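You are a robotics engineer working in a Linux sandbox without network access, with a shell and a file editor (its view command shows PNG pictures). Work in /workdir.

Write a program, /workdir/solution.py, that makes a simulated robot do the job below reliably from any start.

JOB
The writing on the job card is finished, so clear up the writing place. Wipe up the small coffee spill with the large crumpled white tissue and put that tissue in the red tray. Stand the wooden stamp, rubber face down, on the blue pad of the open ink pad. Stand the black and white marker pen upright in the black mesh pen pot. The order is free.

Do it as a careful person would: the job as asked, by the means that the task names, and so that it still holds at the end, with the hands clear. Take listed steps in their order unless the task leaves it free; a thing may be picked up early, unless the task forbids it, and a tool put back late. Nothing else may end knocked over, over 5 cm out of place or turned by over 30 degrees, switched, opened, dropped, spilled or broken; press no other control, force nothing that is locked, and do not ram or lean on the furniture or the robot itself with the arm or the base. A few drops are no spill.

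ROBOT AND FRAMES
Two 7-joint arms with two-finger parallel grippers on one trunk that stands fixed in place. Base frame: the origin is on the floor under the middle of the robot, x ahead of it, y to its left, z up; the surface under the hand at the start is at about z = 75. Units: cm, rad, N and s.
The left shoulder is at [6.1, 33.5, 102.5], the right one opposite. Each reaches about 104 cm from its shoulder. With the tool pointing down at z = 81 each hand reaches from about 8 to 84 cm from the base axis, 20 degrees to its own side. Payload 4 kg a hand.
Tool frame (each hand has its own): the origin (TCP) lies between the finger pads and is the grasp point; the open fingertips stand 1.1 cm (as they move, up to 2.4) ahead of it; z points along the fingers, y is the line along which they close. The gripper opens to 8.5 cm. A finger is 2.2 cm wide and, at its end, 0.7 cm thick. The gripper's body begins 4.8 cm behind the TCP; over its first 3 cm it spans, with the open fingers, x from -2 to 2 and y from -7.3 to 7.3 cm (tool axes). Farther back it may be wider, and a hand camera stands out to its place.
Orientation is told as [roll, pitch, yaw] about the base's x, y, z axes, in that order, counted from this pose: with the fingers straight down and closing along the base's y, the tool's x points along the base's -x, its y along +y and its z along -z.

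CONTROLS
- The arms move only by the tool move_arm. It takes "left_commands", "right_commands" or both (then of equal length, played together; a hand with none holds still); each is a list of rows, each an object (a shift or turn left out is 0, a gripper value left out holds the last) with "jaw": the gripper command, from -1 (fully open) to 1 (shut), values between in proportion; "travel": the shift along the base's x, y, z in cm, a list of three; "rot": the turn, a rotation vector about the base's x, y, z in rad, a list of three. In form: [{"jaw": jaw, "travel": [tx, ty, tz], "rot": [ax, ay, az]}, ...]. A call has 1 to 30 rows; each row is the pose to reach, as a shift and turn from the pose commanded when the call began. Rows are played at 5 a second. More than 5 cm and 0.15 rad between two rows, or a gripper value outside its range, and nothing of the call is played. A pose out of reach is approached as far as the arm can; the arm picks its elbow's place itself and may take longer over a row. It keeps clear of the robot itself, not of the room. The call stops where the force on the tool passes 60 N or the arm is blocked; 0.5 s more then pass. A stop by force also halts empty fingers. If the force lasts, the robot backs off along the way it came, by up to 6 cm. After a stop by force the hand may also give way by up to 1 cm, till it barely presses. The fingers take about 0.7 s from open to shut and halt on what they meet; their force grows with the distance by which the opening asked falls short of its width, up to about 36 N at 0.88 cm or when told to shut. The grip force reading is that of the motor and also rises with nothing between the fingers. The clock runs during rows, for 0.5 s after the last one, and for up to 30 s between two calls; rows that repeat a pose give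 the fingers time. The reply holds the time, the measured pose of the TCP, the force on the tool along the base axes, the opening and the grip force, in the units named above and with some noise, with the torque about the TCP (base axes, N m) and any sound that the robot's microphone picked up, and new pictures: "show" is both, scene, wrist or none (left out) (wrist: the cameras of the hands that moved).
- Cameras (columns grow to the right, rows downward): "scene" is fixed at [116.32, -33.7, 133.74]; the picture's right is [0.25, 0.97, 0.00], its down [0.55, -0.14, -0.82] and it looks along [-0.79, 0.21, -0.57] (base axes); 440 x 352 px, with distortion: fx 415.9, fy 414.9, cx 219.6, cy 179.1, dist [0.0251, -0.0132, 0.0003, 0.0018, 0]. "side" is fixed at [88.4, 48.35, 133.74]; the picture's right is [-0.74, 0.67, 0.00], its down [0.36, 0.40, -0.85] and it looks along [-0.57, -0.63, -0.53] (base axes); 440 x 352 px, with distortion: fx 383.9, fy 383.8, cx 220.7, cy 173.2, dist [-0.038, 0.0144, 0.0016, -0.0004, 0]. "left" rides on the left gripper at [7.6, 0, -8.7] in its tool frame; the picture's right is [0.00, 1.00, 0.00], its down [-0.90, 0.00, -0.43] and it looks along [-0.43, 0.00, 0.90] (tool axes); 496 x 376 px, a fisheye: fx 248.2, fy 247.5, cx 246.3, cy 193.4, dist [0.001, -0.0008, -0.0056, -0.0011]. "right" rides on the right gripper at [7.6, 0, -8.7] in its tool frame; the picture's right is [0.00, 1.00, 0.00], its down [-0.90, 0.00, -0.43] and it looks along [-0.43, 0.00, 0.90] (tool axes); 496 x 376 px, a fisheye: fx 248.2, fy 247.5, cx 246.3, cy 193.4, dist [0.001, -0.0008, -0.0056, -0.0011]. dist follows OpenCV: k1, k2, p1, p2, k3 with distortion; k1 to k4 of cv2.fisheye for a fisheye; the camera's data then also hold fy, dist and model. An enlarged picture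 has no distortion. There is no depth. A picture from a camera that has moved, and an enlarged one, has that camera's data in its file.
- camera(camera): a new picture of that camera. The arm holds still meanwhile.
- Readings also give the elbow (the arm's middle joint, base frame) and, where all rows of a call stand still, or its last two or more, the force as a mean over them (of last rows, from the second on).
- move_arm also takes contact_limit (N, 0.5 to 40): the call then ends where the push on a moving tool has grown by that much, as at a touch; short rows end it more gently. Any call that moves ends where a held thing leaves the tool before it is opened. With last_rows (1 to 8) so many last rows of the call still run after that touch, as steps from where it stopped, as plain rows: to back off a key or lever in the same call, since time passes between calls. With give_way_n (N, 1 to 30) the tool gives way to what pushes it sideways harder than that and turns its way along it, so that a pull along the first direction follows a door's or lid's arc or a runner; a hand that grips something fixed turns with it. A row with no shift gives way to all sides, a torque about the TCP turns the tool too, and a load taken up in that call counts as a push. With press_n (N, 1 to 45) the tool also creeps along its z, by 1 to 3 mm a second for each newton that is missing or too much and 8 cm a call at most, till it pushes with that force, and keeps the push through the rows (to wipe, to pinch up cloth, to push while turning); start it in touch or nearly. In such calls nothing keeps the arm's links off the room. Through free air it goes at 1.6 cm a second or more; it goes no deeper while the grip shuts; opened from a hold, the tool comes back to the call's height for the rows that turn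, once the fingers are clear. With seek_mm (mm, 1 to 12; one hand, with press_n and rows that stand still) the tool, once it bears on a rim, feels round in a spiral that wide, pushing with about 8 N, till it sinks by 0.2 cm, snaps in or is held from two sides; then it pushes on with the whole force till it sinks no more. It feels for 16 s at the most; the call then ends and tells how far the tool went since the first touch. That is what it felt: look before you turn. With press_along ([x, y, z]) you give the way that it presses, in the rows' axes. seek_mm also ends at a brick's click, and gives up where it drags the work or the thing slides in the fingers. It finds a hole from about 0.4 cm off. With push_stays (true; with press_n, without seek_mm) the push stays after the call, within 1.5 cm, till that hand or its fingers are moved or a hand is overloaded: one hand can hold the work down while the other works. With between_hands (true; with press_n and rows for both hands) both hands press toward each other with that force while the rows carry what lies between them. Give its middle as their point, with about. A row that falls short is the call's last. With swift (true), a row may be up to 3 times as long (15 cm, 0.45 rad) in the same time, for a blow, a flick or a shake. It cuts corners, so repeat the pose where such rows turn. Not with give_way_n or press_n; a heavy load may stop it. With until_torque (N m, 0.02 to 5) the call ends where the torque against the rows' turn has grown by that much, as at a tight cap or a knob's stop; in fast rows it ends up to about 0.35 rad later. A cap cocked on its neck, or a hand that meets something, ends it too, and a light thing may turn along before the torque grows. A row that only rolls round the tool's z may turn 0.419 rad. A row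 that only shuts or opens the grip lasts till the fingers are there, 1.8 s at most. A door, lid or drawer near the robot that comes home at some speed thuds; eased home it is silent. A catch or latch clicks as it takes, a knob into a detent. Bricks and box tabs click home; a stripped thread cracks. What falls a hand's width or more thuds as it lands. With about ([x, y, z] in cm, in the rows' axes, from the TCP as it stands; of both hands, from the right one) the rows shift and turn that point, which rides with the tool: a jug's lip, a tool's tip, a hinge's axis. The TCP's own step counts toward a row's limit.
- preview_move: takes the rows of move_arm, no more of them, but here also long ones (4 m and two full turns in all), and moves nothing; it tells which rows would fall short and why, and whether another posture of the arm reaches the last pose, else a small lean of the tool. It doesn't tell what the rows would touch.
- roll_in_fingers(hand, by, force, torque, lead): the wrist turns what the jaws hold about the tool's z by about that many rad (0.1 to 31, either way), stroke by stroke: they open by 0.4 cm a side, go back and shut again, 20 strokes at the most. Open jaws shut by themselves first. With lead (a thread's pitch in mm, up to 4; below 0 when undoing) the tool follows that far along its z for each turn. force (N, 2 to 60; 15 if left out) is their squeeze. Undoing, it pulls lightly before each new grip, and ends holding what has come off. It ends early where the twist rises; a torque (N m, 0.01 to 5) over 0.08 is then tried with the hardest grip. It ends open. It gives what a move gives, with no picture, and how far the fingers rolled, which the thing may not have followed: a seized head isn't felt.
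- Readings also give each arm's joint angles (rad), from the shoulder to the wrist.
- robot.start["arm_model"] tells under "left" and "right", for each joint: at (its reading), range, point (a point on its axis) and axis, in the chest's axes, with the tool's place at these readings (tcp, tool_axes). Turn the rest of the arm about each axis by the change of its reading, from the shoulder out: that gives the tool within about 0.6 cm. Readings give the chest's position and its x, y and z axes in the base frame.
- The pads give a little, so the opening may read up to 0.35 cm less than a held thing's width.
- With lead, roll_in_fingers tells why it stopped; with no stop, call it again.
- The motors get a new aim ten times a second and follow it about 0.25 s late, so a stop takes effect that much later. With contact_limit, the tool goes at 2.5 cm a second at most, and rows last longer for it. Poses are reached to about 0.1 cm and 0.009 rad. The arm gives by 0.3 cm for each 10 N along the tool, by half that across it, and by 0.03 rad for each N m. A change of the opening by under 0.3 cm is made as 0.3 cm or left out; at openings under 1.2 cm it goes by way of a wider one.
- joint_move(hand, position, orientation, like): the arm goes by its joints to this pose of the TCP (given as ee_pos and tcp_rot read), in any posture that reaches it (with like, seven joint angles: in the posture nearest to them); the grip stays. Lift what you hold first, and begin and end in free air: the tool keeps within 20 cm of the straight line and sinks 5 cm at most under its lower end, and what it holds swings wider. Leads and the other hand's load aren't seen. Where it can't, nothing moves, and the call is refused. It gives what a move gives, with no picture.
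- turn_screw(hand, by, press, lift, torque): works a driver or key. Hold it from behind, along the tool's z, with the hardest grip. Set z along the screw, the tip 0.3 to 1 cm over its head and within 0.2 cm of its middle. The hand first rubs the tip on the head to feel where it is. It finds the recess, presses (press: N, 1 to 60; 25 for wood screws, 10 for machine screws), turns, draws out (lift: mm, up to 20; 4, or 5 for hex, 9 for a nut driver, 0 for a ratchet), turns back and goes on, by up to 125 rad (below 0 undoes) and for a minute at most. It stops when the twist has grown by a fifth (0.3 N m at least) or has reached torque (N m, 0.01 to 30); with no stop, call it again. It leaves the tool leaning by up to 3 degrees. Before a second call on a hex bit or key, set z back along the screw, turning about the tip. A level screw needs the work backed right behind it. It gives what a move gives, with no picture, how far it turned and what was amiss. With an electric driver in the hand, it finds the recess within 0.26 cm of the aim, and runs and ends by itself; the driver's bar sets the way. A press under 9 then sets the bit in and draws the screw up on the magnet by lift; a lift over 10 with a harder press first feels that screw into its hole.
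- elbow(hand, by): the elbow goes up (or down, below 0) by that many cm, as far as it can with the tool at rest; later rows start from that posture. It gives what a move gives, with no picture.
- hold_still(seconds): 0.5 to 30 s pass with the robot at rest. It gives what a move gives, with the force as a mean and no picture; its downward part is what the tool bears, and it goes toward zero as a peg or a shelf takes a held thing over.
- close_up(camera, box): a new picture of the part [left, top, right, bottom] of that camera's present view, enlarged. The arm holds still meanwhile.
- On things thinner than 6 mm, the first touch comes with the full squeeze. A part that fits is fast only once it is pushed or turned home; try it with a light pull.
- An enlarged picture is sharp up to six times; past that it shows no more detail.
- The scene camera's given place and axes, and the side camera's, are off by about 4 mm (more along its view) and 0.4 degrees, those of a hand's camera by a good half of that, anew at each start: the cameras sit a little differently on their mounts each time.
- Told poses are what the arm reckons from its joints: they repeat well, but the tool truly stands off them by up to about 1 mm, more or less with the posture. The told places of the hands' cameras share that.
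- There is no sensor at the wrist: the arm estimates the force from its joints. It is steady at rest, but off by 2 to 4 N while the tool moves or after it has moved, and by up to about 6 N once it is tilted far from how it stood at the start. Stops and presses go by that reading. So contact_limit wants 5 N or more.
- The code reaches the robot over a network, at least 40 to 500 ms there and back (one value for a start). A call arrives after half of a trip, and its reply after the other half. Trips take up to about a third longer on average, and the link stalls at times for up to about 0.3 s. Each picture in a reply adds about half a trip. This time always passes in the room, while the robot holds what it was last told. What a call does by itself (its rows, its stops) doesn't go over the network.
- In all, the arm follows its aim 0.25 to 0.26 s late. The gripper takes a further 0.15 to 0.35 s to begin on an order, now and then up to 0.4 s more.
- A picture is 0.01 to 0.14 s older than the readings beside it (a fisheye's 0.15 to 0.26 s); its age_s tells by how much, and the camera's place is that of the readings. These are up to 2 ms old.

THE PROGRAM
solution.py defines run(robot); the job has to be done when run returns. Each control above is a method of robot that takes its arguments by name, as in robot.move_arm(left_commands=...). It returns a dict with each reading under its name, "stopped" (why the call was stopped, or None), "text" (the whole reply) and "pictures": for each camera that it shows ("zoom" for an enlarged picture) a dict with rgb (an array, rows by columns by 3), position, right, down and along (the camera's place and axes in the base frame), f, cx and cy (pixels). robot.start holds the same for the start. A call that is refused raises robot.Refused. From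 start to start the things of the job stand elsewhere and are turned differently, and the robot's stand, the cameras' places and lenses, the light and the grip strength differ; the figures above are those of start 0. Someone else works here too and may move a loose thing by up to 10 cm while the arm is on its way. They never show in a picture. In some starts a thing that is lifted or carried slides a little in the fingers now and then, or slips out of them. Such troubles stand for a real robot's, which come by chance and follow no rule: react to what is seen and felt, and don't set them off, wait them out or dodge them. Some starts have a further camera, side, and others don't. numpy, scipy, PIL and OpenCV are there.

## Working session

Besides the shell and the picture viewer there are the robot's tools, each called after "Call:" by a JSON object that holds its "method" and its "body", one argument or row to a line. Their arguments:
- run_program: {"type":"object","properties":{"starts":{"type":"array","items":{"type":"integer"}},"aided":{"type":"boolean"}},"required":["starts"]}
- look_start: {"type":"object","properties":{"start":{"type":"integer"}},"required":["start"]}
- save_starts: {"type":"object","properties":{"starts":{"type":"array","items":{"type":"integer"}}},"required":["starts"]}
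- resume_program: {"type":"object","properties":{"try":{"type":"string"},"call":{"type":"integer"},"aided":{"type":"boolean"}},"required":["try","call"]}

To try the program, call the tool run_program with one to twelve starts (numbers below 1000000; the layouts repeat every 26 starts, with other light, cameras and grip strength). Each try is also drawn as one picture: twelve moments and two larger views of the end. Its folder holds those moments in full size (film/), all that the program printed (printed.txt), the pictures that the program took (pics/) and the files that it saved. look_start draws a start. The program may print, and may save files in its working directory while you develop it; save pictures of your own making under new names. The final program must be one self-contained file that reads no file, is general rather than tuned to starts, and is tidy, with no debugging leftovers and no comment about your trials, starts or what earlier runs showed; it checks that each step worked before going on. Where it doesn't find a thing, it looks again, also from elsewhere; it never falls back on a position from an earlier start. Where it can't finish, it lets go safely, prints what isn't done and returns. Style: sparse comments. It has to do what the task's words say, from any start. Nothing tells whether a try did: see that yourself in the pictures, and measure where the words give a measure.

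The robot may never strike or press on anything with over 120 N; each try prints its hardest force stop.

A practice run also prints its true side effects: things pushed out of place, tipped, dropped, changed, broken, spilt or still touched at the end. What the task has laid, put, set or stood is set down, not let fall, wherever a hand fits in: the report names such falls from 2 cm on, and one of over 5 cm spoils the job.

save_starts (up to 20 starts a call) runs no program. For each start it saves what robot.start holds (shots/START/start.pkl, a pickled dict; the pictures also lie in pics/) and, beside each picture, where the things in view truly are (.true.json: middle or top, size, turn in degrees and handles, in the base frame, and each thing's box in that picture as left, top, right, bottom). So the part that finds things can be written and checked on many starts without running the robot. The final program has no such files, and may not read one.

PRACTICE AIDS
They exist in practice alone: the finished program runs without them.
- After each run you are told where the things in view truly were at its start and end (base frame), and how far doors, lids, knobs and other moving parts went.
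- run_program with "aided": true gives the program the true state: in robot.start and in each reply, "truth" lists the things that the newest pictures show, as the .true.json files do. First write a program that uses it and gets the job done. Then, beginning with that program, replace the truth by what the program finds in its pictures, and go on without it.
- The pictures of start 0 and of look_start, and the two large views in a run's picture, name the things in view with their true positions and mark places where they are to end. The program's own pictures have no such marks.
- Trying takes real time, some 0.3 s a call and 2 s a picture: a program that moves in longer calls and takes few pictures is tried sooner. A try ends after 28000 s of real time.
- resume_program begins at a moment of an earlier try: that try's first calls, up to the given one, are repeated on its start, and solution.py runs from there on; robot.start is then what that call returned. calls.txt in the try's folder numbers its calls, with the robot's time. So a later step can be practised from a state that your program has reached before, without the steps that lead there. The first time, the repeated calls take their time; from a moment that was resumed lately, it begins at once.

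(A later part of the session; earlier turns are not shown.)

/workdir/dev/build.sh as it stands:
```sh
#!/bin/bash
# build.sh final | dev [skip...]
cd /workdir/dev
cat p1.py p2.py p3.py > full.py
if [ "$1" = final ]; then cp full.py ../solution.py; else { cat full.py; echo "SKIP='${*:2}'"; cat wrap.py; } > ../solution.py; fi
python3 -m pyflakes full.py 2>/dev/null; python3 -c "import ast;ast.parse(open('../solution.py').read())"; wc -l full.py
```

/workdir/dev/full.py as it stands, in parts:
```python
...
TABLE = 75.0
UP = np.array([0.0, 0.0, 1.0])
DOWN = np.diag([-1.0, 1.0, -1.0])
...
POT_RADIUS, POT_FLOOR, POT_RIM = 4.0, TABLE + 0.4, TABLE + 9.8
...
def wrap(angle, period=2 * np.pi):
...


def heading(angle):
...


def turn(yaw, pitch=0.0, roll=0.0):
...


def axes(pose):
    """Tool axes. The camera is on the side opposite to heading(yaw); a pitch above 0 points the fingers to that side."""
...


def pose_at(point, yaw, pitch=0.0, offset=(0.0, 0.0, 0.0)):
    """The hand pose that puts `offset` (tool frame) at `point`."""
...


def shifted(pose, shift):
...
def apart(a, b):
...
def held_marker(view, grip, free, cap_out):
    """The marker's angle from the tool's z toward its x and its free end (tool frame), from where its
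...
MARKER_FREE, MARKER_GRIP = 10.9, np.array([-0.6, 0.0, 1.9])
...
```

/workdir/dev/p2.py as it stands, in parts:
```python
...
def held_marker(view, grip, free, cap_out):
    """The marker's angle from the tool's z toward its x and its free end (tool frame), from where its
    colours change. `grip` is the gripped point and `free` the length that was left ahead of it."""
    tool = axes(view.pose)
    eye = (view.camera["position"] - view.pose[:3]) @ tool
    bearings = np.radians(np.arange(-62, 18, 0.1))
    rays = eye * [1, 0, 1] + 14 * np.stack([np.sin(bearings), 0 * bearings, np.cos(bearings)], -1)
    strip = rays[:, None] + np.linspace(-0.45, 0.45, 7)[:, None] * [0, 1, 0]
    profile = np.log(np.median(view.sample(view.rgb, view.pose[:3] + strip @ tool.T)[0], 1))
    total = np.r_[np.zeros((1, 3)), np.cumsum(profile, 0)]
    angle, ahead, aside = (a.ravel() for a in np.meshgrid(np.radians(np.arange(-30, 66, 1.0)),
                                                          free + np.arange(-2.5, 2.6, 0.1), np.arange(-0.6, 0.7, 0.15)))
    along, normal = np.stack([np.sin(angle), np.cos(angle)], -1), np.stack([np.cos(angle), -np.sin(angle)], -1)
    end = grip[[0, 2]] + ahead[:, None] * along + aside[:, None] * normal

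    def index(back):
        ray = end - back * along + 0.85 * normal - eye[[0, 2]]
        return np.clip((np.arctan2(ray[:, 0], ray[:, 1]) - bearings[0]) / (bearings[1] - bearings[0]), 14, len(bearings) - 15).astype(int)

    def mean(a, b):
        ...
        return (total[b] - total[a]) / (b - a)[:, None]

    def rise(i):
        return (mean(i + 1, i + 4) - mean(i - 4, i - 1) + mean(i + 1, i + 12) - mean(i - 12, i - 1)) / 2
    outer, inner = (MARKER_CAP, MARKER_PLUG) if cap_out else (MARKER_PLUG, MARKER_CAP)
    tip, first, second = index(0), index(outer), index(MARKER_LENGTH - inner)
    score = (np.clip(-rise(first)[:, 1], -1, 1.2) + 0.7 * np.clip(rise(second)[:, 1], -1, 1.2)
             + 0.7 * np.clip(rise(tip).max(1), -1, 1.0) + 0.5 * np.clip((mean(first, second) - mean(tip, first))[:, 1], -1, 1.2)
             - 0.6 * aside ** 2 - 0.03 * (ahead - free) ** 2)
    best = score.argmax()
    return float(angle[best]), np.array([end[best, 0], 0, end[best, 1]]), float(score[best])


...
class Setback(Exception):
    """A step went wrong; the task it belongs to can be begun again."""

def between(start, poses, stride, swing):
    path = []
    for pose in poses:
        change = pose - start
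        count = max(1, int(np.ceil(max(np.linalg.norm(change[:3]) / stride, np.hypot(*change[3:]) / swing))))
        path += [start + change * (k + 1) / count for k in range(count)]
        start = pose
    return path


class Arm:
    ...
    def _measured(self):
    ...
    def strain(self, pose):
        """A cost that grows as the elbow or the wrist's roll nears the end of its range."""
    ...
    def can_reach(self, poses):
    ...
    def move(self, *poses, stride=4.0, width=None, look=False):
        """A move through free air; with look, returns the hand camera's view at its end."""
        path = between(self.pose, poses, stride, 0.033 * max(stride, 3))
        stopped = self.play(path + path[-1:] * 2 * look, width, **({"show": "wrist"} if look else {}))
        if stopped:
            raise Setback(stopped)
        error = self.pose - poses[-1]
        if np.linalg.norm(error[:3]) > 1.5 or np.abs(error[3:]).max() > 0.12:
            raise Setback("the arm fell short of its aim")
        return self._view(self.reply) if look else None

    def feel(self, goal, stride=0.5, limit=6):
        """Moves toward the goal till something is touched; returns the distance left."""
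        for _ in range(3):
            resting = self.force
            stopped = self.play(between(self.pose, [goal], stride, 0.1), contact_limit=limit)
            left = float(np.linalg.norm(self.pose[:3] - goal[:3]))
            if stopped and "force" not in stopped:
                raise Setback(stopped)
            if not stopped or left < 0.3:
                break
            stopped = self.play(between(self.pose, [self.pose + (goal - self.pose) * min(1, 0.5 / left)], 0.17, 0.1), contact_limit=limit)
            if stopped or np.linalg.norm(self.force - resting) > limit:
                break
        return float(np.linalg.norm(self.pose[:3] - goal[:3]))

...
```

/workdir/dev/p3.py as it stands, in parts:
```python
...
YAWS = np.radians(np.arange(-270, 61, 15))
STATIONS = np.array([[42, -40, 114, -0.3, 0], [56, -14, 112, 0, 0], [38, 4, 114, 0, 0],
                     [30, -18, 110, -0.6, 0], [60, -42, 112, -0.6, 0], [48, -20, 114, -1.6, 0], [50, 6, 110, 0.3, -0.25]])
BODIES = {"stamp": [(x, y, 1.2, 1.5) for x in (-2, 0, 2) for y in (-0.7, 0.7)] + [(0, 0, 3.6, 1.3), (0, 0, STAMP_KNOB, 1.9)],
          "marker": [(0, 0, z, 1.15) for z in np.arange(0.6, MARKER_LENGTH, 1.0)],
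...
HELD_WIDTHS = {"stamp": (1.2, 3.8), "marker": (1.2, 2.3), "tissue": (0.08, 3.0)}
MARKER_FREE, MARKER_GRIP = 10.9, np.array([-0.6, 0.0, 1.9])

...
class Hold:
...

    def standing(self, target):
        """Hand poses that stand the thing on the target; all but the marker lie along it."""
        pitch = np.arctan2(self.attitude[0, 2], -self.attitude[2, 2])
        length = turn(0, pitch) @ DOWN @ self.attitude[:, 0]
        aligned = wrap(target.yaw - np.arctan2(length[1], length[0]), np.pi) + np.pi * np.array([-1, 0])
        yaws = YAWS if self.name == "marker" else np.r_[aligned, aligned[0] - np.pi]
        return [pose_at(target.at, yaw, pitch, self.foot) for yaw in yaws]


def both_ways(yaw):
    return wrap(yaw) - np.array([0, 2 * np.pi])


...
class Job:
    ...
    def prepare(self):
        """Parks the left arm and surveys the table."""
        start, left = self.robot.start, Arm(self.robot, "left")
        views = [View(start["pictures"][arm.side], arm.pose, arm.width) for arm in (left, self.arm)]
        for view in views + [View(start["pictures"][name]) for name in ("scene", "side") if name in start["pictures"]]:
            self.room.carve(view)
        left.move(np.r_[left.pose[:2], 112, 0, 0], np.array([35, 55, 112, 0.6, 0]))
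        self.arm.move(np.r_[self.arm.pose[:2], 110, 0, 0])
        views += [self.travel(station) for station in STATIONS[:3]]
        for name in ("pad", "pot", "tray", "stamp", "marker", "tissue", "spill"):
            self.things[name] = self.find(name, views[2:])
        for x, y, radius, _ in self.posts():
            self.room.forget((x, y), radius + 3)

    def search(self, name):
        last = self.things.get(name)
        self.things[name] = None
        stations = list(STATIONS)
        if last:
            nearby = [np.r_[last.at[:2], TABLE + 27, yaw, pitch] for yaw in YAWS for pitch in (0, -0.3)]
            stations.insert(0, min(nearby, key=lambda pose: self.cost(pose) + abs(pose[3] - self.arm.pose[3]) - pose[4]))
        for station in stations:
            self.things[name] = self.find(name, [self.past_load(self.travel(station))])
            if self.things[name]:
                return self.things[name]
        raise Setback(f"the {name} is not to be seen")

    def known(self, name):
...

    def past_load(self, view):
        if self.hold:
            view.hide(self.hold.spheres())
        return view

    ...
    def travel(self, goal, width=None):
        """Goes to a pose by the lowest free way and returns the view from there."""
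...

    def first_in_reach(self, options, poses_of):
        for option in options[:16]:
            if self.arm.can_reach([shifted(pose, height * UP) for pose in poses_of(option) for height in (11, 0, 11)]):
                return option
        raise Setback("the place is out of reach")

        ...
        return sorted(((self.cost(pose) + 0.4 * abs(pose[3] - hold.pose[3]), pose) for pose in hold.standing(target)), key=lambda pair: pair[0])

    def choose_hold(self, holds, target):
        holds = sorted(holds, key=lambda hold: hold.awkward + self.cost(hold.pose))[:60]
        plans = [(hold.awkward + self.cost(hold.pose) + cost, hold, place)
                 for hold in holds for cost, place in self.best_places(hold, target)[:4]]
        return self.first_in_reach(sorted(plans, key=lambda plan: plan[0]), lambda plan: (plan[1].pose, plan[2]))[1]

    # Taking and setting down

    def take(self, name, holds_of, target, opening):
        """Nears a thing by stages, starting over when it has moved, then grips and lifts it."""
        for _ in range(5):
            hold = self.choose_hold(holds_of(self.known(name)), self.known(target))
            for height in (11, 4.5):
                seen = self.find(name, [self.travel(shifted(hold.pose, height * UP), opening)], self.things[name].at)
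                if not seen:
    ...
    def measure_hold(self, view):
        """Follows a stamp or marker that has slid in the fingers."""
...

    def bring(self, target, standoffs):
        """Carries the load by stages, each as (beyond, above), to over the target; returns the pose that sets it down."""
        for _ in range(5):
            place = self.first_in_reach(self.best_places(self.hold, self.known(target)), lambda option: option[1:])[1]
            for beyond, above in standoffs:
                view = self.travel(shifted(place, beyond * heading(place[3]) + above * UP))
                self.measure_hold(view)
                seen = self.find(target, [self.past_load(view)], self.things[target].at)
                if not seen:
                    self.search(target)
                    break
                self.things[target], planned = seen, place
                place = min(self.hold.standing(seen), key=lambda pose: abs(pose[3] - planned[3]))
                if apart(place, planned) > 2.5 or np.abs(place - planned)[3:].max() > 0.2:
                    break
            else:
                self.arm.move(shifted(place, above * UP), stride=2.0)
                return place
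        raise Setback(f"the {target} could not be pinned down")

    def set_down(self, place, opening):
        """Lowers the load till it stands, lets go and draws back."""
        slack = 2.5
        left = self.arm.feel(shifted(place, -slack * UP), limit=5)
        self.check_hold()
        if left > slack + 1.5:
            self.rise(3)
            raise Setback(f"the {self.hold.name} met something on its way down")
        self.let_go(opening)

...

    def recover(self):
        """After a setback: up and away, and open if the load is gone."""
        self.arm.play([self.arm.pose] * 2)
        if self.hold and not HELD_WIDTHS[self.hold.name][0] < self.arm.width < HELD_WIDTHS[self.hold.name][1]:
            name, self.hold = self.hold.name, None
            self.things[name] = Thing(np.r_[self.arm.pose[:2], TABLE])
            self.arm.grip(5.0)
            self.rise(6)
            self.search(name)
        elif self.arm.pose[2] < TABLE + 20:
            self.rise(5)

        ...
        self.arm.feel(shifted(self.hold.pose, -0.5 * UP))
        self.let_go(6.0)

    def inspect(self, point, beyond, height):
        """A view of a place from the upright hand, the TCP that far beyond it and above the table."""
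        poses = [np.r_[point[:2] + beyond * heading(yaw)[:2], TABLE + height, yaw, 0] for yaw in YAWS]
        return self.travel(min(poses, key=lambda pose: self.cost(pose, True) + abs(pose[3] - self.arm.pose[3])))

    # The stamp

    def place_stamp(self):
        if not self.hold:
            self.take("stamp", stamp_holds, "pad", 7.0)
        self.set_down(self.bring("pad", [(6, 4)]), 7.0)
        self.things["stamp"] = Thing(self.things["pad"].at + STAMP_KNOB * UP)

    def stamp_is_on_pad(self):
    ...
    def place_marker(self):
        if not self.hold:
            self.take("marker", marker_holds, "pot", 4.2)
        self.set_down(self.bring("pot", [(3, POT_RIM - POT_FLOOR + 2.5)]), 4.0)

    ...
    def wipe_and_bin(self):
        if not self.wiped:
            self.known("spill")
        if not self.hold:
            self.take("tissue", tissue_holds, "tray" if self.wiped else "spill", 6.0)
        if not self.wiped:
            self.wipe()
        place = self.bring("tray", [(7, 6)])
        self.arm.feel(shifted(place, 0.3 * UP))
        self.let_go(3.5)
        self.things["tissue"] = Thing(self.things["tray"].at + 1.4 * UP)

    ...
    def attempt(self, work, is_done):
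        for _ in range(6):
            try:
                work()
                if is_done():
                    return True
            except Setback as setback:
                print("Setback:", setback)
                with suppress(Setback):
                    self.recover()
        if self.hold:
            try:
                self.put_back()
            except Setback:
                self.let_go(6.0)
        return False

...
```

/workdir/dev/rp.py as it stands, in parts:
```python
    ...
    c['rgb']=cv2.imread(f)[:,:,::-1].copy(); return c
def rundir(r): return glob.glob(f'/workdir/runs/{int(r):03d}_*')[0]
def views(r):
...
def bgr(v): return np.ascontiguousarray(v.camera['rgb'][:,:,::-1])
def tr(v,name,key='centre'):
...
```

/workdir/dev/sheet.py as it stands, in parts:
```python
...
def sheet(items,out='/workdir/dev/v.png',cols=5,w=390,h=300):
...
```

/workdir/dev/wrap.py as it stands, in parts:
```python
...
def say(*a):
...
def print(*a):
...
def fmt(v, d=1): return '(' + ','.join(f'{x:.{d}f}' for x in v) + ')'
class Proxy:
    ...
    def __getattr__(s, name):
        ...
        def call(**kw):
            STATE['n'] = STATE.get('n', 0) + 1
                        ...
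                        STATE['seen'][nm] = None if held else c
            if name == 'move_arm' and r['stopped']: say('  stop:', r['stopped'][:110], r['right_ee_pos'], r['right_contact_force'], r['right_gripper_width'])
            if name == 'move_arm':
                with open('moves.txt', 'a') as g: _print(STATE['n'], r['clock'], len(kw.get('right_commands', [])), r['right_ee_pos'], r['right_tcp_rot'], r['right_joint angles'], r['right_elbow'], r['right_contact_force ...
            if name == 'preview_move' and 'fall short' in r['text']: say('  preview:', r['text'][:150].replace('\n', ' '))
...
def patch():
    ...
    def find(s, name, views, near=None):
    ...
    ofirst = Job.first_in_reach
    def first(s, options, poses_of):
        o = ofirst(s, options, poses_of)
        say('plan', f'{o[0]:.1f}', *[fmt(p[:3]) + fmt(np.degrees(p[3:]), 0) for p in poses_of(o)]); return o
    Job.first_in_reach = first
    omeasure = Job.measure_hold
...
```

```bash
cd /workdir/dev; python3 - <<'E'
p=open('p2.py').read()
p=p.replace('''    def feel(self, goal''','''    def take_posture(self, pose, joints):
        """Goes to a pose in the posture nearest to these joint angles."""
        try:
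            self.reply = self.robot.joint_move(hand=self.side, position=pose[:3].tolist(), orientation=[0.0, pose[4], pose[3]], like=joints)
        except self.robot.Refused as refusal:
            raise Setback(f"a move was refused: {refusal}") from None
        self.pose = pose
        self.pose = self.aim = self._measured()

    def feel(self, goal''')
p=p.replace('''        if np.linalg.norm(error[:3]) > 1.5 or np.abs(error[3:]).max() > 0.12:
            raise Setback("the arm fell short of its aim")''','''        if np.linalg.norm(error[:3]) > 1.5 or np.abs(error[3:]).max() > 0.12:
            raise OutOfReach("the arm fell short of its aim")''')
p=p.replace('''def between(start''','''class OutOfReach(Setback):
    pass


def between(start''')
open('p2.py','w').write(p)
p=open('p3.py').read()
p=p.replace('''BODIES = {''','''ELBOW_OUT = [-0.9, 0.6, -1.4, 1.4, 0.6, 1.6, 2.2]
BODIES = {''',1)
a=p.index("    def standing(self"); b=p.index("def both_ways")
p=p[:a]+'''    def standing(self, target):
        """Hand poses that stand the thing on the target, each with its awkwardness. All but the marker lie along it."""
        pitch = np.arctan2(self.attitude[0, 2], -self.attitude[2, 2])
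        length = turn(0, pitch) @ DOWN @ self.attitude[:, 0]
        aligned = wrap(target.yaw - np.arctan2(length[1], length[0]), np.pi) - np.pi * np.arange(3)
        liberties = (0, -0.25, 0.25) if self.name == "tissue" else (0,)
        return [(15 * abs(lean) + 20 * abs(twist) + 0.4 * abs(yaw - self.pose[3]), pose_at(target.at, yaw + twist, pitch + lean, self.foot))
                for yaw in (YAWS if self.name == "marker" else aligned) for lean in liberties for twist in liberties]


'''+p[b:]
p=p.replace('''        left.move(np.r_[left.pose[:2], 112, 0, 0], np.array([35, 55, 112, 0.6, 0]))
        self.arm.move(np.r_[self.arm.pose[:2], 110, 0, 0])
        views += [self.travel(station) for station in STATIONS[:3]]
''','''        with suppress(OutOfReach):
            left.move(np.r_[left.pose[:2], 112, 0, 0], np.array([38, 52, 112, 0.9, 0]))
        self.unwind()
        for station in STATIONS[:3]:
            with suppress(OutOfReach):
                views.append(self.travel(station))
''')
p=p.replace('''        stations = list(STATIONS)
        if last:
            nearby = [np.r_[last.at[:2], TABLE + 27, yaw, pitch] for yaw in YAWS for pitch in (0, -0.3)]
            stations.insert(0, min(nearby, key=lambda pose: self.cost(pose) + abs(pose[3] - self.arm.pose[3]) - pose[4]))
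        for station in stations:
            self.things[name] = self.find(name, [self.past_load(self.travel(station))])
''','''        for station in ([self.vantage(last.at, 2, 27)] if last else []) + list(STATIONS):
            self.things[name] = self.find(name, [self.past_load(self.travel(station))])
''')
a=p.index("    def inspect(self"); b=p.index("    # The stamp")
p=p[:a]+p[b:]
p=p.replace('''    def past_load(self''','''    def vantage(self, point, beyond, height):
        """A pose to look at a place from, the TCP that far beyond it and above the table."""
        poses = [pose_at([*point[:2], TABLE], yaw, pitch, (beyond, 0, height)) for yaw in YAWS for pitch in (0, -0.2, 0.2)]
        return min(poses, key=lambda pose: self.cost(pose, True) + abs(pose[3] - self.arm.pose[3]) + 15 * abs(pose[4]))

    def past_load(self''')
import re
p=re.sub(r'self\.inspect\((.*)\)\n',r'self.travel(self.vantage(\1))\n',p)
a=p.index("    def first_in_reach"); b=p.index("    # Taking and setting down")
p=p[:a]+'''    def unwind(self):
        """Rises and takes the posture that all moves are planned from."""
        with suppress(OutOfReach):
            self.arm.move(np.r_[self.arm.pose[:2], 110, self.arm.pose[3:]])
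        self.arm.take_posture(STATIONS[0], ELBOW_OUT)

    def first_in_reach(self, options):
        """Of options (cost, choice, poses), the cheapest choice whose poses the arm reaches."""
        for _, choice, poses in sorted(options, key=lambda option: option[0])[:16]:
            if self.arm.can_reach(poses):
                return choice
        raise OutOfReach("no pose for the next step is in reach")

    def places(self, hold, target):
        """The options for setting a thing down: first the pose to look from, last the pose to let go at."""
        beyond, above = STANDOFFS[hold.name]
        options = []
        for awkward, pose in hold.standing(target):
            over = shifted(pose, above * UP)
            standoff = shifted(over, beyond * heading(pose[3]))
            options.append((awkward + self.cost(pose) + self.cost(standoff), pose, [standoff, over, pose]))
        return sorted(options, key=lambda option: option[0])

    def choose_hold(self, holds, target):
        cost = lambda hold: hold.awkward + self.cost(hold.pose) + self.arm.strain(shifted(hold.pose, 11 * UP))
        return self.first_in_reach([(cost(hold) + more, hold, [shifted(hold.pose, up * UP) for up in (11, 0, 11)] + poses)
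                                    for hold in sorted(holds, key=cost)[:40] for more, _, poses in self.places(hold, target)[:4]])

'''+p[b:]
a=p.index("    def bring(self"); b=p.index("    def set_down")
p=p[:a]+'''    def bring(self, target):
        """Carries the load to beside the target, looks at both and moves over it; returns the pose that sets it down."""
        beyond, above = STANDOFFS[self.hold.name]
        for _ in range(5):
            planned = self.first_in_reach(self.places(self.hold, self.known(target)))
            view = self.travel(shifted(planned, beyond * heading(planned[3]) + above * UP))
            self.measure_hold(view)
            seen = self.find(target, [self.past_load(view)], self.things[target].at)
            if not seen:
                self.search(target)
                continue
            self.things[target] = seen
            place = min((pose for _, pose in self.hold.standing(seen)), key=lambda pose: np.abs(pose - planned)[3:].sum())
            if apart(place, planned) < 2.5 and np.abs(place - planned)[3:].max() < 0.2:
                self.arm.move(shifted(place, above * UP), stride=2.0)
                return place
        raise Setback(f"the {target} could not be pinned down")

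'''+p[b:]
p=p.replace('self.bring("pad", [(6, 4)])','self.bring("pad")').replace('self.bring("pot", [(3, POT_RIM - POT_FLOOR + 2.5)])','self.bring("pot")').replace('self.bring("tray", [(7, 6)])','self.bring("tray")')
p=p.replace('MARKER_FREE, MARKER_GRIP =','STANDOFFS = {"stamp": (6, 4), "marker": (3, POT_RIM - POT_FLOOR + 2.5), "tissue": (7, 7)}\nMARKER_FREE, MARKER_GRIP =')
p=p.replace('''    def recover(self):''','''    def recover(self, setback):''')
p=p.replace('''        elif self.arm.pose[2] < TABLE + 20:''','''        elif isinstance(setback, OutOfReach):
            self.unwind()
        elif self.arm.pose[2] < TABLE + 20:''')
p=p.replace("self.recover()","self.recover(setback)")
open('p3.py','w').write(p)
p=open('wrap.py').read()
a=p.index("    def first(s"); b=p.index("    Job.first_in_reach = first")
p=p[:a]+'''    def first(s, options):
        o = ofirst(s, options); c = min((x for x in options if x[1] is o), key=lambda x: x[0])
        say('plan', f'{c[0]:.1f}', *[fmt(p[:3], 0) + fmt(np.degrees(p[3:]), 0) for p in ([c[2][1], c[2][-1]] if len(c[2]) > 3 else c[2][-1:])]); return o
'''+p[b:]
p=p.replace("if name == 'move_arm':\n","if name in ('move_arm', 'joint_move'):\n")
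p=p.replace("if name == 'move_arm' and r['stopped']: say('  stop:', r['stopped'][:110]","if name == 'move_arm' and r['stopped'] and 'as was asked' not in r['stopped']: say('  stop:', r['stopped'][:80]")
open('wrap.py','w').write(p)
E
cat > lg.sh <<'E'
#!/bin/bash
# short digest of runs
for d in /workdir/runs/$1*; do echo "== $(basename $d)"; grep -vE "${2:-find .*err \(-?0\.[0-5],-?0\.[0-5]\)|\|[0-9]\] find [a-z]* \(|marker_first}" $d/log.txt | cut -c1-150; done
E
chmod +x lg.sh; ./build.sh dev tissue
```

```text
1114 full.py
```

Call:
{"method": "run_program", "body": {
  "starts": [2,7,24],
  "aided": true
}}

```text
start 2: the program ran to its end; ended at 103 s after 36 calls; force stops 0; side effects: none; picture: runs/012_start2/film.png
truly, at the start (base frame, cm): large crumpled tissue middle [50.1, 3.1, 76.3], its own corners [[55.7, 2.7, 77.1], [52.2, 1.9, 75.4], [45.2, 4.5, 75.0], [44.9, 4.5, 77.1]], 29% lying open; reject tray top [48.3, -42.0, 75.4], turned -4.0 degrees; rubber stamp middle [32.4, 0.8, 78.9], turned -62.0 degrees; ink pad top [30.1, -19.5, 76.4], turned -47.0 degrees; marker pen middle [40.0, 11.0, 75.9], turned 90.0 degrees; pen pot top [53.2, -22.4, 75.4], turned 2.0 degrees; flask cup middle [69.0, 25.0, 98.2], turned 90.0 degrees; mug middle [64.0, 11.0, 79.7], turned -130.0 degrees; vacuum flask middle [69.0, 25.0, 87.6], turned 90.0 degrees; packing carton right flap middle [57.3, -56.4, 86.3], turned to 5.0 degrees (shut -90.0, open 60.0); job card middle [40.0, 11.0, 75.0], turned -94.0 degrees; red reject tray middle [48.3, -42.0, 76.4], turned -4.0 degrees; pen pot middle [53.2, -22.4, 79.9], turned 2.0 degrees; white tub lid middle [70.0, -35.0, 82.9], turned 90.0 degrees; packing carton back flap middle [47.5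, -70.6, 86.8], turned to 4.0 degrees (shut -90.0, open 60.0); white parts tub middle [70.0, -35.0, 79.0], turned 90.0 degrees
truly, at the end (base frame, cm): large crumpled tissue middle [50.1, 3.1, 76.3], its own corners [[55.7, 2.7, 77.1], [52.2, 1.9, 75.4], [45.2, 4.5, 75.0], [44.9, 4.5, 77.1]], 29% lying open; reject tray top [48.3, -42.0, 75.4], turned -4.0 degrees; rubber stamp middle [30.0, -19.5, 80.3], turned -47.0 degrees; ink pad top [30.1, -19.5, 76.4], turned -47.0 degrees; marker pen middle [53.3, -21.2, 81.7], turned -90.0 degrees; pen pot top [53.2, -22.4, 75.4], turned 2.0 degrees; pen pot middle [53.2, -22.4, 79.9], turned 2.0 degrees; white tub lid middle [70.0, -35.0, 82.9], turned 90.0 degrees; white parts tub middle [70.0, -35.0, 79.0], turned 90.0 degrees; red reject tray middle [48.3, -42.0, 76.4], turned -4.0 degrees; ink pad middle [32.7, -17.0, 75.8], turned -47.0 degrees; packing carton right flap middle [57.3, -56.4, 86.3], turned to 5.0 degrees (shut -90.0, open 60.0); clear clip base middle [54.0, 55.1, 75.6], turned 78.0 degrees; clear clip base middle [54.2, 45.9, 75.6], turned -3.0 degrees; clear clip base middle [55.9, 53.4, 75.7], turned -86.0 degrees; clear clip base middle [56.1, 50.1, 75.7], turned -21.0 degrees
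truly, parts that move: packing carton right flap turns from -90 (shut) to 60 (open) degrees: 5 at the start, 5 to 5 on the way, 5 at the end; packing carton back flap turns from -90 (shut) to 60 (open) degrees: 4 at the start, 4 to 4 on the way, 4 at the end
Not done: the spill is not wiped up

start 7: the program ran to its end; ended at 94 s after 36 calls; force stops 0; side effects: none; picture: runs/012_start7/film.png
truly, at the start (base frame, cm): large crumpled tissue middle [60.1, -1.8, 76.3], its own corners [[65.7, -2.3, 77.1], [62.2, -3.1, 75.4], [55.2, -0.5, 75.0], [54.9, -0.4, 77.1]], 29% lying open; reject tray top [64.1, -34.2, 75.4], turned -179.0 degrees; rubber stamp middle [44.5, -11.3, 78.9], turned 175.0 degrees; ink pad top [46.4, -20.0, 76.4], turned -90.0 degrees; marker pen middle [50.0, 6.0, 75.9], turned 90.0 degrees; pen pot top [65.3, -48.9, 75.4], turned -163.0 degrees; packing carton right flap middle [67.3, -61.3, 86.3], turned to 5.0 degrees (shut -90.0, open 60.0); flask cup middle [79.0, 20.0, 98.2], turned 90.0 degrees; job card middle [50.0, 6.0, 75.0], turned -94.0 degrees; pen pot middle [65.3, -48.9, 79.9], turned -163.0 degrees; mug middle [74.0, 6.0, 79.7], turned -130.0 degrees; red reject tray middle [64.1, -34.2, 76.4], turned -179.0 degrees; vacuum flask middle [79.0, 20.0, 87.6], turned 90.0 degrees; packing carton back flap middle [57.5, -75.5, 86.8], turned to 4.0 degrees (shut -90.0, open 60.0); ink pad middle [50.0, -20.0, 75.8], turned -90.0 degrees; white tub lid middle [80.0, -40.0, 82.9], turned 90.0 degrees
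truly, at the end (base frame, cm): large crumpled tissue middle [60.1, -1.9, 76.3], its own corners [[65.7, -2.3, 77.1], [62.2, -3.1, 75.4], [55.2, -0.5, 75.0], [54.9, -0.4, 77.0]], 29% lying open; reject tray top [64.1, -34.2, 75.4], turned -179.0 degrees; rubber stamp middle [46.4, -19.9, 80.3], turned 89.0 degrees; ink pad top [46.4, -20.0, 76.4], turned -90.0 degrees; marker pen middle [65.4, -48.8, 82.1], turned -93.0 degrees; pen pot top [65.3, -48.9, 75.4], turned -163.0 degrees; packing carton right flap middle [67.3, -61.3, 86.3], turned to 5.0 degrees (shut -90.0, open 60.0); pen pot middle [65.3, -48.9, 79.9], turned -163.0 degrees; white tub lid middle [80.0, -40.0, 82.9], turned 90.0 degrees; white parts tub middle [80.0, -40.0, 79.0], turned 90.0 degrees; red reject tray middle [64.1, -34.2, 76.4], turned -179.0 degrees; packing carton back flap middle [57.5, -75.5, 86.8], turned to 4.0 degrees (shut -90.0, open 60.0); packing carton front flap middle [78.7, -74.4, 86.7], turned to 6.0 degrees (shut -90.0, open 60.0); packing carton middle [68.0, -75.0, 78.1], turned 93.0 degrees; ink pad middle [50.0, -20.0, 75.8], turned -90.0 degrees; packing carton left flap middle [68.8, -88.8, 86.3], turned to 7.0 degrees (shut -90.0, open 60.0)
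truly, parts that move: packing carton right flap turns from -90 (shut) to 60 (open) degrees: 5 at the start, 5 to 5 on the way, 5 at the end; packing carton back flap turns from -90 (shut) to 60 (open) degrees: 4 at the start, 4 to 4 on the way, 4 at the end; packing carton front flap turns from -90 (shut) to 60 (open) degrees: 6 at the start, 6 to 6 on the way, 6 at the end; packing carton left flap turns from -90 (shut) to 60 (open) degrees: 7 at the start, 7 to 7 on the way, 7 at the end
Not done: the spill is not wiped up

start 24: the program ran to its end; ended at 120 s after 49 calls; force stops 0; side effects: none; picture: runs/012_start24/film.png
truly, at the start (base frame, cm): large crumpled tissue middle [50.1, -1.9, 76.3], its own corners [[55.7, -2.3, 77.1], [52.2, -3.1, 75.4], [45.2, -0.5, 75.0], [44.9, -0.5, 77.1]], 29% lying open; reject tray top [52.5, -47.3, 75.4], turned 49.0 degrees; rubber stamp middle [24.4, -15.9, 78.9], turned -31.0 degrees; ink pad top [37.0, -13.7, 76.4], turned -111.0 degrees; marker pen middle [40.0, 6.0, 75.9], turned 90.0 degrees; pen pot top [26.0, -29.6, 75.4], turned 172.0 degrees; packing carton right flap middle [57.3, -61.4, 86.3], turned to 5.0 degrees (shut -90.0, open 60.0); packing carton back flap middle [47.5, -75.6, 86.8], turned to 4.0 degrees (shut -90.0, open 60.0); red reject tray middle [52.5, -47.3, 76.4], turned 49.0 degrees; flask cup middle [69.0, 20.0, 98.2], turned 90.0 degrees; packing carton front flap middle [68.7, -74.4, 86.7], turned to 6.0 degrees (shut -90.0, open 60.0); packing carton middle [58.0, -75.0, 78.1], turned 93.0 degrees; mug middle [64.0, 6.0, 79.7], turned -130.0 degrees; white tub lid middle [70.0, -40.0, 82.9], turned 90.0 degrees; vacuum flask middle [69.0, 20.0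, 87.6], turned 90.0 degrees; packing carton left flap middle [58.7, -88.8, 86.3], turned to 7.0 degrees (shut -90.0, open 60.0)
truly, at the end (base frame, cm): large crumpled tissue middle [50.1, -1.9, 76.3], its own corners [[55.7, -2.3, 77.1], [52.2, -3.1, 75.4], [45.2, -0.5, 75.0], [44.9, -0.5, 77.1]], 29% lying open; reject tray top [52.5, -47.3, 75.4], turned 49.0 degrees; rubber stamp middle [37.1, -13.2, 80.3], turned -117.0 degrees; ink pad top [37.0, -13.7, 76.4], turned -111.0 degrees; marker pen middle [26.5, -29.7, 82.1], turned -73.0 degrees; pen pot top [26.0, -29.6, 75.4], turned 172.0 degrees; pen pot middle [26.0, -29.6, 79.9], turned 172.0 degrees; ink pad middle [40.4, -15.0, 75.8], turned -111.0 degrees; clear clip base middle [54.0, 50.1, 75.6], turned 78.0 degrees; red reject tray middle [52.5, -47.3, 76.4], turned 49.0 degrees; clip thumb lever middle [52.7, 63.6, 75.8], turned to -0.0 degrees (shut 0.0, open 8.0); clear clip base middle [55.9, 48.4, 75.7], turned -86.0 degrees; clear clip base middle [54.2, 40.9, 75.6], turned -3.0 degrees; clear clip base middle [56.1, 45.1, 75.7], turned -21.0 degrees; clear clip base middle [58.2, 50.0, 75.6], turned 143.0 degrees; clear clip base middle [58.7, 46.2, 75.6], turned -86.0 degrees
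truly, parts that move: packing carton right flap turns from -90 (shut) to 60 (open) degrees: 5 at the start, 5 to 5 on the way, 5 at the end; packing carton back flap turns from -90 (shut) to 60 (open) degrees: 4 at the start, 4 to 4 on the way, 4 at the end; packing carton front flap turns from -90 (shut) to 60 (open) degrees: 6 at the start, 6 to 6 on the way, 6 at the end; packing carton left flap turns from -90 (shut) to 60 (open) degrees: 7 at the start, 7 to 7 on the way, 7 at the end; clip thumb lever turns from 0 (shut) to 8 (open) degrees: -0 at the start, -0 to -0 on the way, -0 at the end
Setback: stopped in row 4 (right hand): the held thing left the tool; the comma
Not done: the spill is not wiped up
```

```bash
/workdir/dev/lg.sh 012
```

```text
== 012_start2
[30|7] plan 5.6 (32,1,82)(-30,0) (30,-19,83)(-15,0)
[44|12] grip 0 -> 3.13 at (32.48,0.88,81.60)
[46|14] plan 3.4 (30,-19,83)(-15,0)
[50|15] held stamp w 3.13 foot (35.8,-21.0,80.7) tilt 0 T [35.8, -21.0, 84.3] tilt 1 foot [80.4, 88.3]
[59|19] grip 7.0 -> 7.04 at (30.07,-19.40,82.97)
[63|21] CHECK stamp_is_on_pad True {'centre': [30.0, -19.5, 80.3], 'tilt': 0, 'yaw': -47.0}
[63|22] plan 4.1 (40,6,78)(-90,45) (53,-21,87)(-90,-45)
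[77|27] grip 0 -> 1.67 at (39.82,5.63,77.67)
[78|29] plan 0.9 (53,-21,87)(-90,-45)
[85|30] held marker w 1.67 foot (53.3,-23.8,87.6) tilt 11 T [53.5, -25.6, 93.7] tilt 90 foot [87.0, 100.5]
[97|34] grip 4.0 -> 4.05 at (53.10,-20.28,87.12)
[102|36] CHECK marker_is_in_pot True {'centre': [53.3, -21.2, 81.7], 'tilt': 117, 'yaw': -90.0}
[102|36] PRINT Not done: the spill is not wiped up
== 012_start24
[29|7] plan 6.6 (24,-16,81)(-105,-14) (37,-13,83)(-3,-14)
[43|12] grip 0 -> 3.16 at (24.62,-15.85,81.55)
[44|14] plan 0.6 (37,-13,83)(-185,-14)
[50|15] held stamp w 3.12 foot (31.0,-12.6,80.8) tilt 0 T [31.0, -12.6, 84.5] tilt 6 foot [80.3, 88.7]
[58|19] grip 7.0 -> 6.99 at (37.02,-13.85,83.05)
[62|21] CHECK stamp_is_on_pad True {'centre': [37.1, -13.2, 80.3], 'tilt': 0, 'yaw': -117.0}
[62|22] plan 20.9 (40,2,78)(-90,35) (26,-27,87)(-90,-55)
[74|27] grip 0 -> 1.68 at (40.15,0.94,77.76)
[76|29] plan 0.6 (26,-27,87)(-90,-55)
[77|30]   stop: stopped in row 4 (right hand): the held thing left the tool; the commanded pose  [40.13, 0.85, 89.9] [-2.7, 1.8, 1.4] 0.0
[77|30] PRINT Setback: stopped in row 4 (right hand): the held thing left the tool; the commanded pose is now the measured one
[81|32] grip 5.0 -> 4.97 at (40.14,0.85,89.88)
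[85|35] plan 14.3 (40,0,78)(-92,25) (26,-27,87)(-90,-65)
[96|40] grip 0 -> 1.72 at (39.82,-0.14,77.88)
[97|42] plan 0.2 (26,-27,87)(-90,-65)
[104|43] held marker w 1.68 foot (25.9,-32.1,87.1) tilt 1 T [26.0, -32.3, 93.6] tilt 89 foot [86.9, 100.4]
[114|47] grip 4.0 -> 3.96 at (26.40,-28.04,87.06)
[120|49] CHECK marker_is_in_pot True {'centre': [26.5, -29.7, 82.1], 'tilt': 90, 'yaw': -73.0}
[120|49] PRINT Not done: the spill is not wiped up
== 012_start7
[28|7] plan 1.0 (44,-11,82)(-30,0) (46,-20,83)(-116,0)
[40|12] grip 0 -> 3.13 at (44.20,-10.98,81.50)
[42|14] plan 0.6 (46,-20,83)(-115,0)
[47|15] held stamp w 3.13 foot (43.4,-25.4,80.1) tilt 0 T [43.2, -25.8, 84.3] tilt 1 foot [80.3, 88.2]
[55|19] grip 7.0 -> 6.95 at (46.70,-19.55,82.93)
[59|21] CHECK stamp_is_on_pad True {'centre': [46.4, -19.9, 80.3], 'tilt': 0, 'yaw': 89.0}
[59|22] plan 1.0 (49,1,78)(-90,45) (65,-47,87)(-90,-45)
[70|27] grip 0 -> 1.68 at (49.91,1.24,77.64)
[72|29] plan 1.0 (65,-47,87)(-90,-45)
[78|30] held marker w 1.68 foot (64.6,-51.6,87.5) tilt 2 T [64.7, -51.6, 94.3] tilt 90 foot [87.5, 101.1]
[89|34] grip 4.0 -> 3.96 at (65.41,-47.44,87.06)
[94|36] CHECK marker_is_in_pot True {'centre': [65.4, -48.8, 82.1], 'tilt': 90, 'yaw': -93.0}
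[94|36] PRINT Not done: the spill is not wiped up
```

```bash
cd /workdir/dev; python3 - <<'E'
import re
p=open('rp.py').read()
p=p.replace("def rundir(r): return glob.glob(f'/workdir/runs/{int(r):03d}_*')[0]","def rundir(r): return r if str(r).startswith('/') else glob.glob(f'/workdir/runs/{int(r):03d}_*')[0] if isinstance(r,int) else '/workdir/runs/%03d_start%s'%(int(r.split('_')[0]),r.split('_')[1])")
p+='''
def allruns(first=9): return [d for d in sorted(glob.glob('/workdir/runs/*')) if int(d.split('/')[-1][:3])>=first and glob.glob(d+'/log.pkl')]
'''
open('rp.py','w').write(p)
E
python3 - <<'E'
from rp import *
items=[]
for r in ('12_2','12_7','12_24','10_9'):
    V=views(r)
    v=[v for v in V if v.log['hold'] and v.log['hold']['name']=='marker'][-1]
    print(r,held_marker(v,MARKER_GRIP,MARKER_FREE,True),np.round(v.pose,2))
    items.append((r,bgr(v)[:330,100:400]))
for r in ('12_2','12_7','12_24','10_9'): items.append((r,bgr(views(r)[-1])[:330,100:400]))
sheet(items,cols=4,w=480,h=500)
E
```

```text
12_2 (0.9773843811168246, array([8.18584791, 0.        , 8.18799463]), 2.299470616905006) [ 53.34 -23.87  99.14  -1.57  -0.78]
12_7 (0.7504915783575618, array([7.02649162, 0.        , 9.41858535]), 2.4808072187582653) [ 64.59 -49.88  99.13  -1.57  -0.78]
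12_24 (1.117010721276371, array([9.57388093, 0.        , 6.36146241]), 2.627432369995117) [ 25.95 -30.47  98.51  -1.57  -1.13]
10_9 (0.7504915783575618, array([7.09469145, 0.        , 9.49172072]), 2.746588744195302) [ 50.12 -45.82  99.19  -1.57  -0.78]
```

View /workdir/dev/v.png

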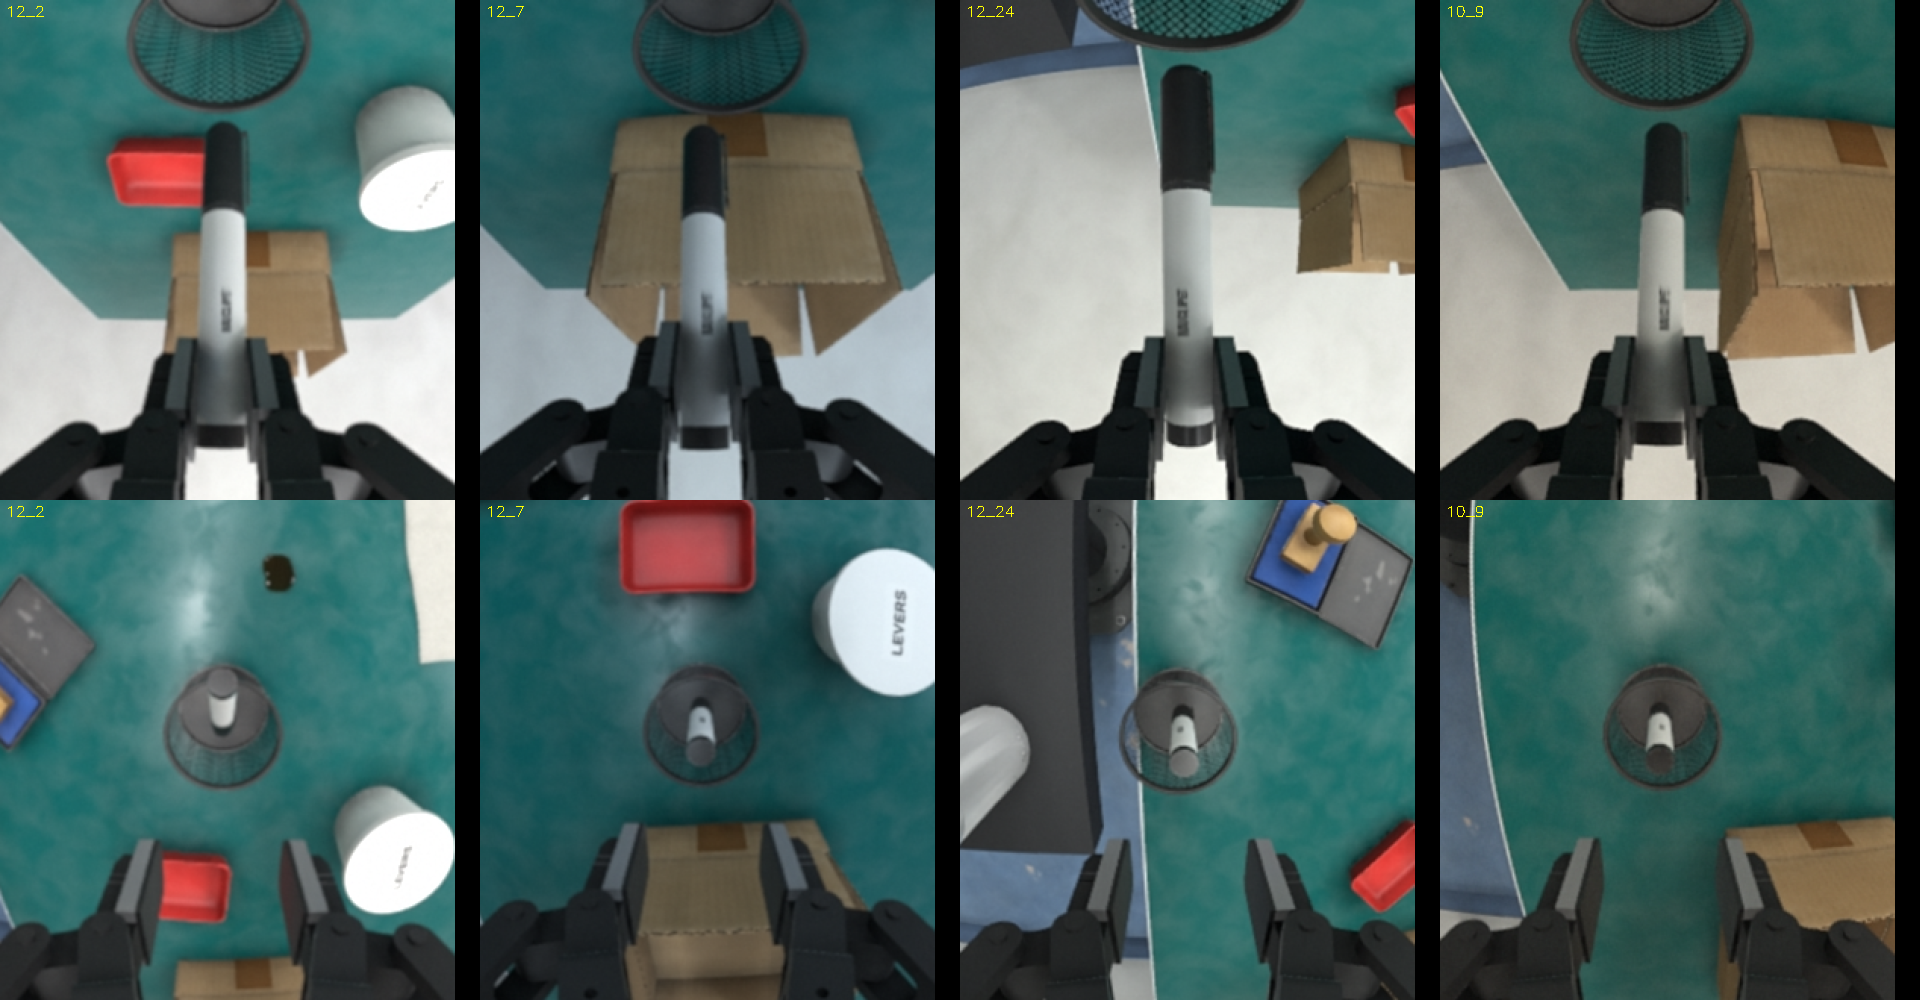

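```bash
cd /workdir/dev; python3 - <<'E'
p=open('p2.py').read()
p=p.replace('''    total = np.r_[np.zeros((1, 3)), np.cumsum(profile, 0)]
''','''    total = np.r_[np.zeros((1, 3)), np.cumsum(profile, 0)]
    edges = np.cumsum(np.maximum(0, np.abs(ndimage.gaussian_filter1d(profile, 3, 0, order=1)).max(1) - 0.015))
''')
p=p.replace('''             - 0.6 * aside ** 2''','''             - np.maximum(0, edges[first - 9] - edges[tip + 9]) - 0.6 * aside ** 2''')
open('p2.py','w').write(p)
p=open('p3.py').read()
p=p.replace('"marker": (3, POT_RIM','"marker": (-4, POT_RIM').replace("np.abs(place - planned)[3:].max() < 0.2","np.abs(place - planned)[3:].max() < 0.13")
open('p3.py','w').write(p)
E
cat > t3.py <<'E'
from rp import *
for d in allruns(int(sys.argv[1]) if len(sys.argv)>1 else 9):
    for v in views(d):
        h=v.log['hold']; t=tr(v,'marker pen')
        if h and h['name']=='marker':
            a,tip,s=held_marker(v,MARKER_GRIP,MARKER_FREE,h['cap_out']); R=axes(v.pose)
            c=v.pose[:3]+R@(tip-6.75*np.array([np.sin(a),0,np.cos(a)]))
            print(d[-12:],v.n,f'lean {np.degrees(a+v.pose[4]):.0f} s{s:.2f}',t and (np.round(c-t['centre'],1),t['tilt']))
E
python3 t3.py; python3 t2.py | head -7 | cut -c15-130; ./build.sh dev rigid
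```

```text
s/009_start0 116 lean -2 s2.54 (array([-0.1,  0.2,  0.2]), 90)
s/010_start9 29 lean -2 s2.75 (array([-0.2,  0.3,  0.4]), 90)
s/012_start2 30 lean 11 s2.30 (array([-0.2,  0.5,  0.5]), 90)
/012_start24 43 lean -1 s2.63 (array([-0.1,  0.2,  0.3]), 89)
s/012_start7 30 lean -2 s2.48 (array([-0.1,  0.3, -0.1]), 90)
cs/025_right.png [50.07  5.97 89.72 -1.57  0.78] -3.0000000000000004 [-1.25  0.   11.1 ] [50.07 12.92 80.96] 1.28 0.
cs/027_right.png [49.98  6.   77.78 -1.58  0.78] 44.0 [6.92 0.   9.52] [50.04 17.62 75.93] 1.82 0.03 None
cs/032_right.png [49.89  5.92 91.62 -1.58  0.78] 41.0 [6.62 0.   9.8 ] [49.95 17.53 89.36] 1.84 0.03 None
cs/035_right.png [ 48.22 -39.72  99.8   -0.78  -0.79] 37.0 [ 6.12  0.   10.37] [ 50.36 -41.86  88.15] 2.62 0.03 Thin
cs/037_right.png [ 48.24 -39.73  99.78  -0.78  -0.79] 36.0 [ 6.03  0.   10.32] [ 50.4  -41.89  88.23] 2.61 0.03 Thin
cs/038_right.png [ 48.25 -39.69  99.76  -0.78  -0.79] 36.0 [ 6.03  0.   10.32] [ 50.4  -41.84  88.21] 2.62 0.03 Thin
cs/048_right.png [ 47.48 -39.03  87.34  -0.78  -0.79] 38.0 [ 6.15  0.   10.34] [ 49.6  -41.14  75.69] 2.64 0.03 Thin
1115 full.py
```

Call:
{"method": "run_program", "body": {
  "starts": [3],
  "aided": true
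}}

```text
start 3: the program ran to its end; ended at 122 s after 126 calls; force stops 0; side effects: none; picture: runs/013_start3/film.png
truly, at the start (base frame, cm): large crumpled tissue middle [60.1, 3.1, 76.3], its own corners [[65.7, 2.7, 77.1], [62.2, 1.9, 75.4], [55.2, 4.5, 75.0], [54.9, 4.5, 77.1]], 29% lying open; reject tray top [59.7, -41.5, 75.4], turned 77.0 degrees; rubber stamp middle [38.2, -8.0, 78.9], turned -43.0 degrees; ink pad top [36.2, -25.0, 76.4], turned -88.0 degrees; marker pen middle [50.0, 11.0, 75.9], turned 90.0 degrees; pen pot top [43.2, -44.5, 75.4], turned -154.0 degrees; job card middle [50.0, 11.0, 75.0], turned -94.0 degrees; pen pot middle [43.2, -44.5, 79.9], turned -154.0 degrees; packing carton right flap middle [67.3, -56.4, 86.3], turned to 5.0 degrees (shut -90.0, open 60.0); red reject tray middle [59.7, -41.5, 76.4], turned 77.0 degrees; packing carton back flap middle [57.5, -70.6, 86.8], turned to 4.0 degrees (shut -90.0, open 60.0); mug middle [74.0, 11.0, 79.7], turned -130.0 degrees; ink pad middle [39.8, -24.9, 75.8], turned -88.0 degrees; flask cup middle [79.0, 25.0, 98.2], turned 90.0 degrees; vacuum flask middle [79.0, 25.0, 87.6], turned 90.0 degrees; white tub lid middle [80.0, -35.0, 82.9], turned 90.0 degrees
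truly, at the end (base frame, cm): large crumpled tissue middle [60.1, 3.1, 76.3], its own corners [[65.7, 2.7, 77.1], [62.2, 1.9, 75.4], [55.2, 4.5, 75.0], [54.9, 4.5, 77.1]], 29% lying open; reject tray top [59.7, -41.5, 75.4], turned 77.0 degrees; rubber stamp middle [38.2, -8.0, 78.9], turned -43.0 degrees; ink pad top [36.2, -25.0, 76.4], turned -88.0 degrees; marker pen middle [50.0, 11.0, 75.9], turned 90.0 degrees; pen pot top [43.2, -44.5, 75.4], turned -154.0 degrees; pen pot middle [43.2, -44.5, 79.9], turned -154.0 degrees; packing carton right flap middle [67.3, -56.4, 86.3], turned to 5.0 degrees (shut -90.0, open 60.0); ink pad middle [39.8, -24.9, 75.8], turned -88.0 degrees; red reject tray middle [59.7, -41.5, 76.4], turned 77.0 degrees; packing carton back flap middle [57.5, -70.6, 86.8], turned to 4.0 degrees (shut -90.0, open 60.0); clear clip base middle [64.0, 55.1, 75.6], turned 78.0 degrees; clear clip base middle [64.2, 45.9, 75.6], turned -3.0 degrees
truly, parts that move: packing carton right flap turns from -90 (shut) to 60 (open) degrees: 5 at the start, 5 to 5 on the way, 5 at the end; packing carton back flap turns from -90 (shut) to 60 (open) degrees: 4 at the start, 4 to 4 on the way, 4 at the end
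Setback: the tissue could not be pinned down
Setback: no pose for the next step is in reach
Setback: no pose for the next step is in reach
Setback: no pose for the next step is in reach
Setback: no pose for the next step is in reach
Setback: no pose for the next step is in reach
Not done: the tissue is not in the tray; the spill is not wiped up
```

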